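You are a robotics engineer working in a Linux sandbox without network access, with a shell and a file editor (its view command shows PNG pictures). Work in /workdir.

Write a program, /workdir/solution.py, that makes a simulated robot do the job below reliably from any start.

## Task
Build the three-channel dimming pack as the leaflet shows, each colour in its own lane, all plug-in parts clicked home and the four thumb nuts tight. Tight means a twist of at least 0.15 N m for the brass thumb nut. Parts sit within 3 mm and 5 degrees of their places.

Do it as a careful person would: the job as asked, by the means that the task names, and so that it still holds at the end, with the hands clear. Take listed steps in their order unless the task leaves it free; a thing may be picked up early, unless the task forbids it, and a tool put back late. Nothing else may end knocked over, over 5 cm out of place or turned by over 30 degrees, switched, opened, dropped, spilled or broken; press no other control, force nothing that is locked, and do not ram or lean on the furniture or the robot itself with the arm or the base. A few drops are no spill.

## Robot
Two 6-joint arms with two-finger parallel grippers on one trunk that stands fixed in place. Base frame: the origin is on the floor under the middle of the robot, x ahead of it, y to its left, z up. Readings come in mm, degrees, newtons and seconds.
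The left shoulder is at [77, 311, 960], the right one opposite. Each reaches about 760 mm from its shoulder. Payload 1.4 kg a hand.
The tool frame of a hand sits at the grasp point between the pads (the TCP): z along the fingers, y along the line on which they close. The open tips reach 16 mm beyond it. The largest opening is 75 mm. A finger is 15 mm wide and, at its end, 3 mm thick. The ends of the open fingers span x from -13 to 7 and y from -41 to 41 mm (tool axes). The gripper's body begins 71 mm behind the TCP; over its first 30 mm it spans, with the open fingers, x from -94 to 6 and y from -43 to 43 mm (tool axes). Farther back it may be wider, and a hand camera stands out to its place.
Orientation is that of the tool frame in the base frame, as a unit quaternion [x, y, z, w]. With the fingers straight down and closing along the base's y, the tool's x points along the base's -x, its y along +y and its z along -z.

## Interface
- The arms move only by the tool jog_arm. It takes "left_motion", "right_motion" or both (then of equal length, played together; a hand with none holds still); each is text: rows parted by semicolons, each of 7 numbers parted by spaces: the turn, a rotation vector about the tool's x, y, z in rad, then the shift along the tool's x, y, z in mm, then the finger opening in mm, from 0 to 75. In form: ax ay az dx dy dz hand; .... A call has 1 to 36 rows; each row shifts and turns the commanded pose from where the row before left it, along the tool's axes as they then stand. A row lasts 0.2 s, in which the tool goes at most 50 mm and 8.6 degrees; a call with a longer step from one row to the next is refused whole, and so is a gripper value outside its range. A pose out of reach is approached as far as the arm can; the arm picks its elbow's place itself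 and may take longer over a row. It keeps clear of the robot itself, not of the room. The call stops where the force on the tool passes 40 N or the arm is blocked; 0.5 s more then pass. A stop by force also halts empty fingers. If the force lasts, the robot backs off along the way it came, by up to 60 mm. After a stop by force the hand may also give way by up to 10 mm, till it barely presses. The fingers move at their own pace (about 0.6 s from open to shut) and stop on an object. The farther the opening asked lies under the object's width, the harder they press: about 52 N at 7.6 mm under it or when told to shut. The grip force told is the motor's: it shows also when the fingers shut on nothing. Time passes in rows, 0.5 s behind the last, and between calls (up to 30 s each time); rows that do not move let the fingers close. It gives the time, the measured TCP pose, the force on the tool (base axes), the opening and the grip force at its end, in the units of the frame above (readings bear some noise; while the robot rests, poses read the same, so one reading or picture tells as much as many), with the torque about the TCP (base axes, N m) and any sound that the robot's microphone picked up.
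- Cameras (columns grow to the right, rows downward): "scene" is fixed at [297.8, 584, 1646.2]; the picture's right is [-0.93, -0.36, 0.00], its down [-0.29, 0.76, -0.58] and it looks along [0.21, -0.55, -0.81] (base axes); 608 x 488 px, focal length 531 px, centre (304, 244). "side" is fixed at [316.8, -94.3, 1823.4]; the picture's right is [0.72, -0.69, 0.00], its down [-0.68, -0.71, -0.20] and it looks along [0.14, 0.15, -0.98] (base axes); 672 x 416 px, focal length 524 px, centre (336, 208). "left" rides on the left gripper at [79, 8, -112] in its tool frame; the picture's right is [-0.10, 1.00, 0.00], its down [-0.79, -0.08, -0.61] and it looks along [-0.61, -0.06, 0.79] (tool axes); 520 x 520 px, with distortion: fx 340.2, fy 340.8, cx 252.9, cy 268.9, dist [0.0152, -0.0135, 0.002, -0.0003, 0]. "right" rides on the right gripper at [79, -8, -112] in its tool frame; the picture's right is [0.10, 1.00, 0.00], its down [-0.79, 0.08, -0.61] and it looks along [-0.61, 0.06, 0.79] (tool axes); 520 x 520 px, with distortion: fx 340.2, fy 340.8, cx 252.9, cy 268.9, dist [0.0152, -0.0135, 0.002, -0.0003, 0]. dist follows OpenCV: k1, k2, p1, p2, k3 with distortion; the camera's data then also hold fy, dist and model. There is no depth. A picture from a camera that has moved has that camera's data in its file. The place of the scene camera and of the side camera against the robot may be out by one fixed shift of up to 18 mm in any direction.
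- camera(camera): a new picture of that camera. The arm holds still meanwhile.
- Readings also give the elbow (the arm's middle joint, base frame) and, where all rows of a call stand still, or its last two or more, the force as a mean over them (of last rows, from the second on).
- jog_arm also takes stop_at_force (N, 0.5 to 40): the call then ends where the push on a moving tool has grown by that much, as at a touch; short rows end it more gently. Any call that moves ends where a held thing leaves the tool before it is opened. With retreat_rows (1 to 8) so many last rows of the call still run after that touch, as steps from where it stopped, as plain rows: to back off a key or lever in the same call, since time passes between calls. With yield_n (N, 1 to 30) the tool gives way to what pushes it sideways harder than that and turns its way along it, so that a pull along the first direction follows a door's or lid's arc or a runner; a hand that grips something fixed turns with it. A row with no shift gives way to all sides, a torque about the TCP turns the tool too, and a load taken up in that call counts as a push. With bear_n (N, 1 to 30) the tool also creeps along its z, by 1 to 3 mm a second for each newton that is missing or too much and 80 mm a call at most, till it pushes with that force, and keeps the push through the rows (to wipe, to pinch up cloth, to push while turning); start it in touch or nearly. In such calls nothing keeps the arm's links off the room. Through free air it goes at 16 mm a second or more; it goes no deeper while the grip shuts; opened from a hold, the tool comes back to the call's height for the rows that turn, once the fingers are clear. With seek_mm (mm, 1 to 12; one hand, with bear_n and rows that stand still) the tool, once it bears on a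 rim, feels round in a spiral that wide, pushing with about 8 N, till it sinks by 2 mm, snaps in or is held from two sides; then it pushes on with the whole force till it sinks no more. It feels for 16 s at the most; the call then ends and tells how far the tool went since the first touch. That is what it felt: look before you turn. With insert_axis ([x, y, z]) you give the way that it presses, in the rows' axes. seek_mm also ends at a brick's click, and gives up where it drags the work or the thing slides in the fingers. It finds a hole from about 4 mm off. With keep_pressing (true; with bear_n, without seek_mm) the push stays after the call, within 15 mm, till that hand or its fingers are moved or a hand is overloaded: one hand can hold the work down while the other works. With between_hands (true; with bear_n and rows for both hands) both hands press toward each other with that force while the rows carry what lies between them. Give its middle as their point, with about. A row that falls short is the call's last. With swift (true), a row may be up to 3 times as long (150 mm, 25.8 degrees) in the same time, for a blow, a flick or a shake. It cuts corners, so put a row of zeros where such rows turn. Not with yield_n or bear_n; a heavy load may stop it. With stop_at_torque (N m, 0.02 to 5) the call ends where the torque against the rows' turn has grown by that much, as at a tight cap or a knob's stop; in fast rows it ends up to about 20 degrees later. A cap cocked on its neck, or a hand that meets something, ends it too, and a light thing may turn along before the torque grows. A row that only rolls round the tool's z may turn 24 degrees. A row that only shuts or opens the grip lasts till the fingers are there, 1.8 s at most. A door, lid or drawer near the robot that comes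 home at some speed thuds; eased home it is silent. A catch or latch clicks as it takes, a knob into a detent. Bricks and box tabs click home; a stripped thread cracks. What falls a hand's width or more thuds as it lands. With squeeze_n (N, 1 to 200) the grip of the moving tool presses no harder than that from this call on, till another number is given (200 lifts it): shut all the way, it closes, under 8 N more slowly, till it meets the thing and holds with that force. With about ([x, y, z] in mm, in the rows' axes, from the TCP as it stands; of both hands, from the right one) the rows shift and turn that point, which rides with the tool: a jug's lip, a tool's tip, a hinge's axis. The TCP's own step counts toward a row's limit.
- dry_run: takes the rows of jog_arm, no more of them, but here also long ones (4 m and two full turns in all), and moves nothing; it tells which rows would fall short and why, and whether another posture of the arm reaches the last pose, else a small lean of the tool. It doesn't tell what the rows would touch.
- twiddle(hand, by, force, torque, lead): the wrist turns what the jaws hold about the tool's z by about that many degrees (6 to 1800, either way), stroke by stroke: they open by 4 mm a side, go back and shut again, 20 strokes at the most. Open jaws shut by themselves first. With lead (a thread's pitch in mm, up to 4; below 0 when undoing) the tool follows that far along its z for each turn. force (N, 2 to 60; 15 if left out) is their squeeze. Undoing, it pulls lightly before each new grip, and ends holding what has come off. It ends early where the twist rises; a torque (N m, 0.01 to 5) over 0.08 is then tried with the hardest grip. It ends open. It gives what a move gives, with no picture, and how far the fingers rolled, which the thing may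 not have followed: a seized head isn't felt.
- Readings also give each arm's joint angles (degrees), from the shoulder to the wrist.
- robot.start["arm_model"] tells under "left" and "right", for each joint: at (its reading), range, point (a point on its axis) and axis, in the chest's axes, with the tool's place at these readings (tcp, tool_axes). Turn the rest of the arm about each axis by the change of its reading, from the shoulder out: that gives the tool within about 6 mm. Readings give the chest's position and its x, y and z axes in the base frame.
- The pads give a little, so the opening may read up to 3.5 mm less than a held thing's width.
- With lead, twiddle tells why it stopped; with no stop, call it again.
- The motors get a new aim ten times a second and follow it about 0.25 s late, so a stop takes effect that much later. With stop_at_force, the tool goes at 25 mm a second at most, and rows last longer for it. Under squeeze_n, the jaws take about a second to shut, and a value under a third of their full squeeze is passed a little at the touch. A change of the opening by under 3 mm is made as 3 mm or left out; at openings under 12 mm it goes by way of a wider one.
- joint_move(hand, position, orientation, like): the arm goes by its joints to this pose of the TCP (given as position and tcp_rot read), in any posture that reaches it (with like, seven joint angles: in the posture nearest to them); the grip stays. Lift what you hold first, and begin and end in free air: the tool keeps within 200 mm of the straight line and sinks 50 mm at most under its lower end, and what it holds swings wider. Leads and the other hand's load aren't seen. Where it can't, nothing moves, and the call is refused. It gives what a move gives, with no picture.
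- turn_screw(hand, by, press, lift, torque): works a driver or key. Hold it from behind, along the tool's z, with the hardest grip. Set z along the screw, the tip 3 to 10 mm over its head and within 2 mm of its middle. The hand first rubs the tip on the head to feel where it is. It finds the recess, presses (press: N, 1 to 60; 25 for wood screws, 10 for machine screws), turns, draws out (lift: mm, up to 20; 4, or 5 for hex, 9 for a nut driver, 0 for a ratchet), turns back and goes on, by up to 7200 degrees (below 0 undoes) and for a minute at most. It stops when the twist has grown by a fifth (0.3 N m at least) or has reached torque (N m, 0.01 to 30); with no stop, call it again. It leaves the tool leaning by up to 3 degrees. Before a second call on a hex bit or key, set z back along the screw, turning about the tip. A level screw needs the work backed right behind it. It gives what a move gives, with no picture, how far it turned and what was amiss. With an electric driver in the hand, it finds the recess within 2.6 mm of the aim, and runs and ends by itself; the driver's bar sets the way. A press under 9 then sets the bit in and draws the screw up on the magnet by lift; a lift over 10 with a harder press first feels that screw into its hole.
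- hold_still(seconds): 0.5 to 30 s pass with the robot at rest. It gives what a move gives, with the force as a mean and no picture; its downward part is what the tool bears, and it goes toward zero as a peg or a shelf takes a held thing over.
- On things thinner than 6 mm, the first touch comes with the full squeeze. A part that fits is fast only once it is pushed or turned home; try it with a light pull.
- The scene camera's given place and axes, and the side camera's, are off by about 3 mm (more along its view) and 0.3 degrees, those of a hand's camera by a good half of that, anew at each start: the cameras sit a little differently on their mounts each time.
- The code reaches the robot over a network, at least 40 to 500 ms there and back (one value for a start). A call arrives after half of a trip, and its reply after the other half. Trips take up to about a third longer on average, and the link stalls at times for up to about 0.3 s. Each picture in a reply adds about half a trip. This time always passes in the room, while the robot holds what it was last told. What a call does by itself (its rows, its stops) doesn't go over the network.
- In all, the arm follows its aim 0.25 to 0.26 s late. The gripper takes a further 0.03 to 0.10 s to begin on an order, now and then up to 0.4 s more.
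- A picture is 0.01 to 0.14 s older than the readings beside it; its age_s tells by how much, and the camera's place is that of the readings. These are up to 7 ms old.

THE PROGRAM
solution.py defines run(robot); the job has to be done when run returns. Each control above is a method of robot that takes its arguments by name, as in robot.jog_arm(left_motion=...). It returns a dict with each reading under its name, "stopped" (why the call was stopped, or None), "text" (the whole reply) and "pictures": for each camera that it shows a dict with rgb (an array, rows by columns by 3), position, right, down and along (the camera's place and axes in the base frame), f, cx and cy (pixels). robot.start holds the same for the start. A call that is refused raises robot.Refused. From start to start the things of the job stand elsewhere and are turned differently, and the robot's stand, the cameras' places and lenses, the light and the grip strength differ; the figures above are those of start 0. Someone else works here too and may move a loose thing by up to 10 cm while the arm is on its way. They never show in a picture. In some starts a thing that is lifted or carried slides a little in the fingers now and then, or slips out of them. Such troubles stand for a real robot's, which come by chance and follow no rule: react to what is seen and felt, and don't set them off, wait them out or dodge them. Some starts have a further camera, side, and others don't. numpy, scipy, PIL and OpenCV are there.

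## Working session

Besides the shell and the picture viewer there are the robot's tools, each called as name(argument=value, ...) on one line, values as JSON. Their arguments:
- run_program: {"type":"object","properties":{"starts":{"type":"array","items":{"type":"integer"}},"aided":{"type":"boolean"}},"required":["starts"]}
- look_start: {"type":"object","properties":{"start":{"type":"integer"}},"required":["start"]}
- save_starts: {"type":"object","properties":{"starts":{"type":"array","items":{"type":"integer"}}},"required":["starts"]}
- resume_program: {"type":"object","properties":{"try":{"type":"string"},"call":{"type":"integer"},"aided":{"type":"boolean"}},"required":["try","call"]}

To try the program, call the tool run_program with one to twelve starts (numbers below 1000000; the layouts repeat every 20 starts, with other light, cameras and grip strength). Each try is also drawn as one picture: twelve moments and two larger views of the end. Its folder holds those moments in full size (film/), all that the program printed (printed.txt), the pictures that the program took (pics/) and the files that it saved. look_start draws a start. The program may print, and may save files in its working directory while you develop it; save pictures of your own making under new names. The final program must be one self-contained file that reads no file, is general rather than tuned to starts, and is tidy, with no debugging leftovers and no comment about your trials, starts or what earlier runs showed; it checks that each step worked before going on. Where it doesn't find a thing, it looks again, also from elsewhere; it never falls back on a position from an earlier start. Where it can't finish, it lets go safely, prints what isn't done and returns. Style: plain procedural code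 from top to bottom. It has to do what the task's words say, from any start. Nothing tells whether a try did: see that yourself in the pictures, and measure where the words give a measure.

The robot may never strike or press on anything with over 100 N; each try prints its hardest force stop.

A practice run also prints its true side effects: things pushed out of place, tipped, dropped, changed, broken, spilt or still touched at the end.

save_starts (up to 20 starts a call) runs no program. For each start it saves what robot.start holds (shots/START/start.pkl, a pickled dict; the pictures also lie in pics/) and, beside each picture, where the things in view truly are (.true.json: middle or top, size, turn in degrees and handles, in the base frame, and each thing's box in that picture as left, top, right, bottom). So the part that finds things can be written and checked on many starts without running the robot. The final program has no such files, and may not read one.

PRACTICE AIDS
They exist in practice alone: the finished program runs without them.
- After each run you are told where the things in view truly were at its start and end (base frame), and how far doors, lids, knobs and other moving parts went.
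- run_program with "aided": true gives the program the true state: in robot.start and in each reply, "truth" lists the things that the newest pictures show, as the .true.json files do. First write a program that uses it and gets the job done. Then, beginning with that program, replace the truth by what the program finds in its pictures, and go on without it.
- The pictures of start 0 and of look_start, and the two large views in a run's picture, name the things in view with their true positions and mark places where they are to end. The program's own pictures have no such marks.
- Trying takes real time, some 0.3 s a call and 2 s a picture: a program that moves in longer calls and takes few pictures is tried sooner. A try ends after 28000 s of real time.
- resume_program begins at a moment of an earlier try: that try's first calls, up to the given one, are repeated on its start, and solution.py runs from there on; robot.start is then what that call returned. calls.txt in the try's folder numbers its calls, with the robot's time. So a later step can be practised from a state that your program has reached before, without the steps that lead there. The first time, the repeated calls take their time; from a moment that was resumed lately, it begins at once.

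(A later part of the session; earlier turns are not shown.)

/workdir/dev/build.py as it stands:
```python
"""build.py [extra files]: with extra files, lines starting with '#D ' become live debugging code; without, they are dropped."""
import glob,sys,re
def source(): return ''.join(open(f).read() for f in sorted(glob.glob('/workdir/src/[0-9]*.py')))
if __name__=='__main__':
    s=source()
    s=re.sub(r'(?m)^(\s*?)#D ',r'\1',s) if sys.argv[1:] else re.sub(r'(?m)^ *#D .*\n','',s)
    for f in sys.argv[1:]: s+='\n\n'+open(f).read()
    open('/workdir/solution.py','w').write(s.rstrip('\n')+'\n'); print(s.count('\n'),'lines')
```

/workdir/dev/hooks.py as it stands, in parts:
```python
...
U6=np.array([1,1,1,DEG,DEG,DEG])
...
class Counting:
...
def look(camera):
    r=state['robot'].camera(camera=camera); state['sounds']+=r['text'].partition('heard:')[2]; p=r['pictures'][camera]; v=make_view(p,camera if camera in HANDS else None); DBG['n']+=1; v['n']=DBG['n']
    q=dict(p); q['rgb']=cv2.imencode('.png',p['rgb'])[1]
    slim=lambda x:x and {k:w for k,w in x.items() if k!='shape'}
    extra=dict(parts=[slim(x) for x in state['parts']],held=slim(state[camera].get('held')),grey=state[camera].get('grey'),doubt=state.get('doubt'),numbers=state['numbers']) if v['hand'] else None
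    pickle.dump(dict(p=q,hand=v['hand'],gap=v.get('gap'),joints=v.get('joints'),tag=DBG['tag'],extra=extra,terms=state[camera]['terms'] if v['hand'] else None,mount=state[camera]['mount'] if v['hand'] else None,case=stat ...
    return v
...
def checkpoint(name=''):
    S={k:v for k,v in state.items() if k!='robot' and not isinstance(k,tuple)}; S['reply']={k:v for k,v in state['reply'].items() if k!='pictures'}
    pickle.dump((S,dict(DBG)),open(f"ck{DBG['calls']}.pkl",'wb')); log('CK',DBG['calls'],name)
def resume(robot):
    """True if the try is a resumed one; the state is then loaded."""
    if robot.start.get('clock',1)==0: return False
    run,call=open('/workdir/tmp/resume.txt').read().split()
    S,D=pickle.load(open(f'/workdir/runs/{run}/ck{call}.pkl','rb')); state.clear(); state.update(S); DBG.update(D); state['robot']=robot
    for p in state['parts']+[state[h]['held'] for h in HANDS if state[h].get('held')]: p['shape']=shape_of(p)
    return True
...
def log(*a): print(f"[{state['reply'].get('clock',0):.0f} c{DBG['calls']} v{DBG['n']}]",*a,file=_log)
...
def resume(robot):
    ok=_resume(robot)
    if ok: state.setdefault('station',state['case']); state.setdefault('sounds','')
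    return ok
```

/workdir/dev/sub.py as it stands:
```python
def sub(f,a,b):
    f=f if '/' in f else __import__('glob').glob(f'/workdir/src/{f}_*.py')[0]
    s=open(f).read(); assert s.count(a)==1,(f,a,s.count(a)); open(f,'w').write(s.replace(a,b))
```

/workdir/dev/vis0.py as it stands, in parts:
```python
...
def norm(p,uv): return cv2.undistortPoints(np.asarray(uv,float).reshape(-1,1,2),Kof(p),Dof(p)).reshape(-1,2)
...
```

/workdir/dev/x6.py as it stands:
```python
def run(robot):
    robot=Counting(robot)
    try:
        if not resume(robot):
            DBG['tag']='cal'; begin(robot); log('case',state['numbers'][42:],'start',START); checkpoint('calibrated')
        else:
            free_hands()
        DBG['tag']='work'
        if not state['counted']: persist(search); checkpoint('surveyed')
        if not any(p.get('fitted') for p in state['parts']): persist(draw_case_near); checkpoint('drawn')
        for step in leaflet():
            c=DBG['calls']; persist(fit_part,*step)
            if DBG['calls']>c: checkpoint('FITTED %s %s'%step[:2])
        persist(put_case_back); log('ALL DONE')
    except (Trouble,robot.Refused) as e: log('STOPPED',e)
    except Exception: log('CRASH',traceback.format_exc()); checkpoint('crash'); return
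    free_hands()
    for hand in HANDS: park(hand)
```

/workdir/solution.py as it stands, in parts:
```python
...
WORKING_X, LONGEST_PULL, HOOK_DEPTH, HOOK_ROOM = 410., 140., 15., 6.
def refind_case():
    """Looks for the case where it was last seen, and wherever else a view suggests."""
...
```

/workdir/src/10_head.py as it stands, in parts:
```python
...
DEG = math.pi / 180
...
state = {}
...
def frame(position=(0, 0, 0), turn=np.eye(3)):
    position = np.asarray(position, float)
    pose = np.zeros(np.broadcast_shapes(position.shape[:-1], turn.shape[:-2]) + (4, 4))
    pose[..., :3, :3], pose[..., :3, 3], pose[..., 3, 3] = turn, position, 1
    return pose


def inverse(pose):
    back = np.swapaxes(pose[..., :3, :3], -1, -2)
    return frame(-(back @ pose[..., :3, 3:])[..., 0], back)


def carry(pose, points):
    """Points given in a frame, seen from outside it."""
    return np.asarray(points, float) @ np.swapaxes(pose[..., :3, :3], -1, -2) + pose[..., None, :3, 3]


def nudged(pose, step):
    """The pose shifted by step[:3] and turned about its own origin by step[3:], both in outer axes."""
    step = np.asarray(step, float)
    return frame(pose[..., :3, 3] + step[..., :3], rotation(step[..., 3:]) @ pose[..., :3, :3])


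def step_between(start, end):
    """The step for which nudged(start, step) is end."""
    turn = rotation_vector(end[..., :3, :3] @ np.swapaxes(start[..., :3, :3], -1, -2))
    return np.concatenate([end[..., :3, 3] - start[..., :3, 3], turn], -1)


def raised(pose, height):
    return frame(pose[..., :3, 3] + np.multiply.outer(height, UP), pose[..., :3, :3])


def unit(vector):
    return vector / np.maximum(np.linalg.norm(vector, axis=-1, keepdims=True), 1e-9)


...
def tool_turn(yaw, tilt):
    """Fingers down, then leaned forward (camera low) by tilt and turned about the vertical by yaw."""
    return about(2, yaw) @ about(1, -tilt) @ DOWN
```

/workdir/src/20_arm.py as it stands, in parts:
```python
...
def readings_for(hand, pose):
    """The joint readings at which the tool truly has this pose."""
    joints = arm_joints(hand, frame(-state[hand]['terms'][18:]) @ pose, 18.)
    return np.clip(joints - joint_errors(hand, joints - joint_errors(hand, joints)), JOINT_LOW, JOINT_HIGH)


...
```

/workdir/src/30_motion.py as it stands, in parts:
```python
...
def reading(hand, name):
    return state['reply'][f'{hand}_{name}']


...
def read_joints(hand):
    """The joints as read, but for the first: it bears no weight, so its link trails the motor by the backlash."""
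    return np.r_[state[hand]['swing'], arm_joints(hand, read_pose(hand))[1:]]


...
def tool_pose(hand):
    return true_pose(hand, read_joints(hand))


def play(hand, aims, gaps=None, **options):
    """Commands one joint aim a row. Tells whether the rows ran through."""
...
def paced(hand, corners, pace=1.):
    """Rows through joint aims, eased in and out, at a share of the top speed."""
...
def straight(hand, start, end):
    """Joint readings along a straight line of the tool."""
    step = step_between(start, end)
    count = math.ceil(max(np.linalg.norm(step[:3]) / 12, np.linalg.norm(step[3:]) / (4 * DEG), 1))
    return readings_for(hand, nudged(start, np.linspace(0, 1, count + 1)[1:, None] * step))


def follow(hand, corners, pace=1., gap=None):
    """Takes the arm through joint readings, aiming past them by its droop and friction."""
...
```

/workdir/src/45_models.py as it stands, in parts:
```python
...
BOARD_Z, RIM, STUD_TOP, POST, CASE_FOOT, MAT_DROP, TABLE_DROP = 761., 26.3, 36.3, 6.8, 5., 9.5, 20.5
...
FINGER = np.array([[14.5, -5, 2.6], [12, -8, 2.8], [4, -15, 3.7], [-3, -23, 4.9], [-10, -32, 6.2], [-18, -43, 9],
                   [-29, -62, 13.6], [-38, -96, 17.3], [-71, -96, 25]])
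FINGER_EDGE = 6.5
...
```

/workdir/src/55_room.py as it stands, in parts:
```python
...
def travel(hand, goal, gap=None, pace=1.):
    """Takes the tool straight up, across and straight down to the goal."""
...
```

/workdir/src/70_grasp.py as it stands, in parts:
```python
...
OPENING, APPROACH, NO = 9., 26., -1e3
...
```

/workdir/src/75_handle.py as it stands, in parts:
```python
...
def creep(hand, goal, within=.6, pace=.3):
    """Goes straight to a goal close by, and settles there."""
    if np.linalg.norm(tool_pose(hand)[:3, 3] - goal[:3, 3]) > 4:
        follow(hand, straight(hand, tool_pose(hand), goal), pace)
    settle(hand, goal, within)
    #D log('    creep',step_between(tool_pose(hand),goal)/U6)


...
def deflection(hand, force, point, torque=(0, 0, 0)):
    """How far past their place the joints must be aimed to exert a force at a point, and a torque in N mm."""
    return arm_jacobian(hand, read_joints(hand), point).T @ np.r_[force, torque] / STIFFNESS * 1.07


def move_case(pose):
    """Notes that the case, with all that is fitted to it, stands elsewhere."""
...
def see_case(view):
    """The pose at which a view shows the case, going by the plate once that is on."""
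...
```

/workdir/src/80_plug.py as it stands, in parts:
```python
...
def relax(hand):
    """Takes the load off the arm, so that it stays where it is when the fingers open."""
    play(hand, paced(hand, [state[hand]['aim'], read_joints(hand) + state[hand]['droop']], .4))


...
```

```bash
cd /workdir && cat > dev/x7.py <<'E'
def run(robot):
    robot=Counting(robot); resume(robot)
    try:
        refind_case()
        hand='right'
        tilt=0.
        hook = frame([HOOK_ROOM - 63.3, 0, RIM - HOOK_DEPTH], tool_turn(0., tilt)) @ frame([-FINGER_EDGE, 0, -FINGER[0, 0]])
        start=state['case']
        travel(hand, raised(start @ hook, APPROACH), 75.)
        creep(hand, start @ hook, 1.2); look(hand); checkpoint('hooked')
        arm=state[hand]; goal=start@frame([-HOOK_ROOM,0,0])@hook; tip=carry(goal,[[6.5,0,5]])[0]
        for F in (0,2,4,6,8,10,12,14,16,18,20):
            aim=readings_for(hand,goal)+arm['droop']+deflection(hand,-F*start[:3,0],tip)
            ok=play(hand,paced(hand,[arm['aim'],aim],.4))
            log(F,ok,step_between(goal,tool_pose(hand))/U6,(aim-read_joints(hand))/DEG,reading(hand,'wrist_force'),reading(hand,'torque'))
            if F%4==0:
                v=look(hand); c=state['case']
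                try: log('   case',step_between(start,see_case(v))/U6)
                except Trouble: log('nocase')
            if not ok: break
    except Exception: log('CRASH',traceback.format_exc())
E
python3 dev/build.py dev/hooks.py dev/x7.py; echo "033_start22 178" > tmp/resume.txt
```

```text
2101 lines
```

resume_program(try="033_start22", call=178)

```text
start 22: the program ran to its end; ended at 342 s after 25 calls; force stops 0; side effects: pack case is still touched; picture: runs/034_start22/film.png
truly, at the start (base frame, mm): black face plate middle [576.0, -403.0, 778.0], turned -90.0 degrees; white outlet module middle [571.0, 175.0, 767.0], turned 96.0 degrees; white outlet module middle [618.0, 33.0, 767.0], turned 131.0 degrees; white outlet module middle [551.0, 35.0, 767.0], turned 139.0 degrees; yellow fuse middle [533.0, 157.0, 757.0], turned 87.0 degrees; yellow fuse middle [424.0, -70.0, 757.0], turned -180.0 degrees; yellow fuse middle [488.0, 4.0, 757.0], turned 86.0 degrees; red dimmer module middle [477.0, 53.0, 766.0], turned -106.0 degrees; green dimmer module middle [394.0, -119.0, 766.0], turned -179.0 degrees; blue dimmer module middle [433.0, 245.0, 761.0], turned 104.0 degrees; brass thumb nut middle [373.0, 198.0, 757.0], turned -172.0 degrees; brass thumb nut middle [388.0, 146.0, 757.0], turned -54.0 degrees; brass thumb nut middle [366.0, 23.0, 757.0], turned -46.0 degrees; brass thumb nut middle [334.0, 125.0, 749.0], turned -172.0 degrees; red lamp lens middle [419.0, -415.0, 758.0], turned 126.0 degrees; green lamp lens middle [378.0, -463.0, 758.0], turned 93.0 degrees
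truly, at the end (base frame, mm): black face plate middle [576.0, -403.0, 778.0], turned -90.0 degrees; white outlet module middle [571.0, 175.0, 767.0], turned 96.0 degrees; white outlet module middle [618.0, 33.0, 767.0], turned 131.0 degrees; white outlet module middle [551.0, 35.0, 767.0], turned 139.0 degrees; yellow fuse middle [533.0, 157.0, 757.0], turned 87.0 degrees; yellow fuse middle [450.0, 94.0, 762.0], turned 111.0 degrees; yellow fuse middle [481.0, 152.0, 757.0], turned 147.0 degrees; red dimmer module middle [477.0, 53.0, 766.0], turned -106.0 degrees; green dimmer module middle [408.0, 73.0, 774.0], turned -49.0 degrees; blue dimmer module middle [433.0, 245.0, 761.0], turned 104.0 degrees; brass thumb nut middle [373.0, 198.0, 757.0], turned -172.0 degrees; brass thumb nut middle [388.0, 146.0, 757.0], turned -54.0 degrees; brass thumb nut middle [366.0, 23.0, 757.0], turned -46.0 degrees; brass thumb nut middle [333.0, 125.0, 749.0], turned -171.0 degrees; red lamp lens middle [419.0, -415.0, 758.0], turned 126.0 degrees; green lamp lens middle [378.0, -463.0, 758.0], turned 93.0 degrees
```

```bash
cd /workdir && grep -v "refit\|creep\|line_up\|found\|case match" runs/034_start22/log.txt | cut -c1-240
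```

```text
[323 c186 v66] CK 186 hooked
[324 c187 v66] 0 True [ 1.   -1.58 -1.38 -0.07  0.18 -0.06] [ 0.44 -0.55  0.88 -0.51  0.12 -0.21] [0.3, -0.5, -0.4] [0.0, -0.02, 0.06]
[324 c188 v67]    case [-0.43  0.74 -0.16  0.26  0.04  0.07]
[326 c189 v67] 2 True [-2.06 -1.26 -0.91  0.16  0.52  0.05] [ 0.65  0.15  0.54  2.37  0.59 -0.35] [9.8, 2.8, -2.3] [0.03, 0.06, 0.12]
[328 c190 v67] 4 True [-2.82 -0.86 -1.91  0.05  0.97  0.05] [ 0.86 -0.06  1.56  4.58  1.34 -0.39] [-7.2, -4.1, 0.8] [0.03, -0.16, 0.18]
[328 c191 v68]    case [-3.12  1.76 -1.25  0.33  0.57  0.09]
[330 c192 v68] 6 True [-3.62 -0.57 -1.46  0.16  0.74  0.04] [ 1.08  0.67  1.26  7.83  2.1  -0.44] [2.5, -2.3, -1.1] [0.11, -0.04, 0.14]
[332 c193 v68] 8 True [-3.83  0.02 -1.16  0.28  0.74  0.27] [ 1.3   0.97  1.72 10.61  2.81 -0.72] [9.8, -0.5, -1.8] [0.05, 0.0, 0.08]
[332 c194 v69]    case [-4.14  2.81 -0.8   0.46  0.68  0.29]
[334 c195 v69] 10 True [-6.73  0.35 -1.07  0.16  1.65  0.04] [ 1.5   0.91  2.62 12.36  3.42 -0.57] [11.4, 0.0, -0.3] [0.06, -0.07, 0.04]
[335 c196 v69] 12 True [-11.83  -0.37   0.08   0.05   2.78   0.03] [ 1.74  1.28  2.87 14.04  3.94 -0.66] [10.7, -0.4, 0.3] [0.0, -0.29, -0.01]
[335 c197 v70]    case [-12.66   3.82  -1.13   0.55   0.83   0.08]
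[337 c198 v70] 14 True [-25.12  -1.9   -0.21  -0.51   5.6   -0.21] [ 1.81  1.55  2.5  14.74  4.3  -0.28] [12.0, -1.0, 0.8] [-0.02, -0.21, 0.04]
[339 c199 v70] 16 True [-43.31  -3.92   0.79  -1.29  10.02  -0.35] [ 1.82  1.32  2.68 13.45  4.2   0.13] [9.7, -0.9, 0.1] [0.0, -0.23, -0.03]
[339 c200 v71] nocase
[341 c201 v71] 18 True [-56.61  -5.21   2.3   -1.73  13.2   -0.37] [ 1.9   1.35  2.66 13.13  4.13  0.48] [12.3, 0.9, -1.3] [0.03, -0.26, -0.05]
[342 c202 v71] 20 True [-70.07  -4.32   5.46  -1.72  16.38  -0.17] [ 1.83  1.51  2.63 12.88  3.6   0.61] [11.9, -0.7, -1.0] [-0.05, -0.31, -0.27]
[342 c203 v72] nocase
```

```bash
cd /workdir/dev && python3 - <<'E'
from sub import sub
sub('88','''def draw_case_near():''','''def drag(hand, goal):
    """Takes the tool to a goal in short steps, leaning into the way as hard as the sliding case needs."""
    arm, start, force = state[hand], tool_pose(hand), 3.
    whole = step_between(start, goal)
    length, way, done = np.linalg.norm(whole[:3]), unit(whole[:3] * [1, 1, 0]), 0.
    while done < length - 2 and force < 26:
        wanted = min(done + 16, length + 4)
        ahead = nudged(start, whole * wanted / length)
        aim = readings_for(hand, ahead) + arm['droop'] + deflection(hand, force * way, ahead[:3, 3])
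        if not play(hand, paced(hand, [arm['aim'], aim], .3)):
            break
        done, before = step_between(start, tool_pose(hand))[:3] @ way, done
        force += .12 * (wanted - done) + (done - before < 2)
        #D log('    drag %.0f of %.0f F %.1f'%(done,length,force),step_between(ahead,tool_pose(hand))/U6)
    relax(hand)


def draw_case_near():''')
sub('88','''    follow(hand, straight(hand, tool_pose(hand), end @ frame([-HOOK_ROOM - 2, 0, 0]) @ hook), .2)
    move_case(end)
    follow(hand, straight(hand, tool_pose(hand), end @ frame([2, 0, 0]) @ hook), .3)
''','''    drag(hand, end @ frame([-HOOK_ROOM, 0, 0]) @ hook)
    move_case(tool_pose(hand) @ inverse(hook) @ frame([HOOK_ROOM, 0, 0]))
    follow(hand, straight(hand, tool_pose(hand), state['case'] @ hook), .3)
''')
sub('88','''    follow(hand, straight(hand, tool_pose(hand), state['station'] @ grasp), .2)
    move_case(state['station'])
    relax(hand)
''','''    drag(hand, state['station'] @ grasp)
    move_case(tool_pose(hand) @ inverse(grasp))
''')
E
cd /workdir; python3 dev/build.py dev/hooks.py dev/x6.py; echo "033_start22 178" > tmp/resume.txt
```

```text
2114 lines
```

run_program(starts=[21,22])

```text
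start 21: the program ran to its end; ended at 2495 s after 1221 calls; force stops 4, the hardest at 46 N; side effects: none; picture: runs/035_start21/film.png
truly, at the start (base frame, mm): black face plate middle [476.0, -253.0, 778.0], turned -90.0 degrees; white outlet module middle [509.0, 323.0, 767.0], turned -90.0 degrees; white outlet module middle [509.0, 253.0, 767.0], turned -90.0 degrees; white outlet module middle [330.0, 84.0, 767.0], turned 33.0 degrees; yellow fuse middle [317.0, 319.0, 757.0], turned 120.0 degrees; yellow fuse middle [328.0, 38.0, 757.0], turned 0.0 degrees; yellow fuse middle [443.0, 158.0, 757.0], turned -139.0 degrees; red dimmer module middle [510.0, 173.0, 766.0], turned 117.0 degrees; green dimmer module middle [401.0, 197.0, 766.0], turned 106.0 degrees; blue dimmer module middle [219.0, 326.0, 760.0], turned -162.0 degrees; brass thumb nut middle [436.0, 397.0, 752.0], turned -1.0 degrees; brass thumb nut middle [231.0, 173.0, 746.0], turned -158.0 degrees; brass thumb nut middle [214.0, 234.0, 746.0], turned -50.0 degrees; brass thumb nut middle [304.0, 187.0, 757.0], turned 67.0 degrees; red lamp lens middle [359.0, -228.0, 758.0], turned -153.0 degrees; green lamp lens middle [383.0, -364.0, 758.0], turned 31.0 degrees
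truly, at the end (base frame, mm): black face plate middle [476.0, -253.0, 778.0], turned -90.0 degrees; white outlet module middle [438.0, -54.0, 777.0], turned -90.0 degrees; white outlet module middle [438.0, 9.0, 777.0], turned -90.0 degrees; white outlet module middle [438.0, 70.0, 777.0], turned -90.0 degrees; yellow fuse middle [402.0, -54.0, 772.0], turned -90.0 degrees; yellow fuse middle [402.0, 71.0, 771.0], turned 90.0 degrees; yellow fuse middle [402.0, 9.0, 771.0], turned -90.0 degrees; red dimmer module middle [366.0, 71.0, 783.0], turned -90.0 degrees; green dimmer module middle [366.0, 9.0, 783.0], turned 90.0 degrees; blue dimmer module middle [219.0, 326.0, 760.0], turned -162.0 degrees; brass thumb nut middle [436.0, 397.0, 752.0], turned -1.0 degrees; brass thumb nut middle [231.0, 173.0, 746.0], turned -158.0 degrees; brass thumb nut middle [214.0, 234.0, 746.0], turned -50.0 degrees; brass thumb nut middle [304.0, 187.0, 757.0], turned 67.0 degrees; red lamp lens middle [359.0, -228.0, 758.0], turned -153.0 degrees; green lamp lens middle [383.0, -364.0, 758.0], turned 31.0 degrees
Trouble: the fuse did not go home
Trouble: no blue dimmer could be taken up
Trouble: no blue dimmer could be taken up
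Trouble: no blue dimmer could be taken up
Trouble: no blue dimmer could be taken up
Trouble: no blue dimmer could be taken up
Trouble: no blue dimmer could be taken up
Trouble: no blue dimmer could be taken up

start 22: the program ran to its end; ended at 3239 s after 1700 calls; force stops 14, the hardest at 48 N; side effects: none; picture: runs/035_start22/film.png
truly, at the start (base frame, mm): black face plate middle [576.0, -403.0, 778.0], turned -90.0 degrees; white outlet module middle [571.0, 175.0, 767.0], turned 96.0 degrees; white outlet module middle [618.0, 33.0, 767.0], turned 131.0 degrees; white outlet module middle [551.0, 35.0, 767.0], turned 139.0 degrees; yellow fuse middle [533.0, 157.0, 757.0], turned 87.0 degrees; yellow fuse middle [424.0, -70.0, 757.0], turned -180.0 degrees; yellow fuse middle [488.0, 4.0, 757.0], turned 86.0 degrees; red dimmer module middle [477.0, 53.0, 766.0], turned -106.0 degrees; green dimmer module middle [394.0, -119.0, 766.0], turned -179.0 degrees; blue dimmer module middle [433.0, 245.0, 761.0], turned 104.0 degrees; brass thumb nut middle [373.0, 198.0, 757.0], turned -172.0 degrees; brass thumb nut middle [388.0, 146.0, 757.0], turned -54.0 degrees; brass thumb nut middle [366.0, 23.0, 757.0], turned -46.0 degrees; brass thumb nut middle [334.0, 125.0, 749.0], turned -172.0 degrees; red lamp lens middle [419.0, -415.0, 758.0], turned 126.0 degrees; green lamp lens middle [378.0, -463.0, 758.0], turned 93.0 degrees
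truly, at the end (base frame, mm): black face plate middle [537.0, -142.0, 802.0], turned -93.0 degrees; white outlet module middle [572.0, -205.0, 777.0], turned -93.0 degrees; white outlet module middle [575.0, -143.0, 777.0], turned -93.0 degrees; white outlet module middle [578.0, -81.0, 776.0], turned 88.0 degrees; yellow fuse middle [536.0, -203.0, 771.0], turned 87.0 degrees; yellow fuse middle [542.0, -79.0, 771.0], turned -94.0 degrees; yellow fuse middle [539.0, -141.0, 771.0], turned 87.0 degrees; red dimmer module middle [506.0, -77.0, 783.0], turned -93.0 degrees; green dimmer module middle [503.0, -139.0, 783.0], turned 87.0 degrees; blue dimmer module middle [500.0, -201.0, 783.0], turned 87.0 degrees; brass thumb nut middle [480.0, -241.0, 796.0], turned 113.0 degrees; brass thumb nut middle [491.0, -35.0, 796.0], turned -63.0 degrees; brass thumb nut middle [596.0, -41.0, 796.0], turned 179.0 degrees; brass thumb nut middle [586.0, -247.0, 796.0], turned 82.0 degrees; red lamp lens middle [542.0, -80.0, 797.0], turned 150.0 degrees; green lamp lens middle [538.0, -142.0, 797.0], turned -174.0 degrees
Trouble: the fuse did not go home
Trouble: the fuse did not go home
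Trouble: the fingers missed the dimmer
Trouble: the lens did not go home
Trouble: the lens did not go home
Trouble: the pack did not follow
Trouble: the pack did not follow
```

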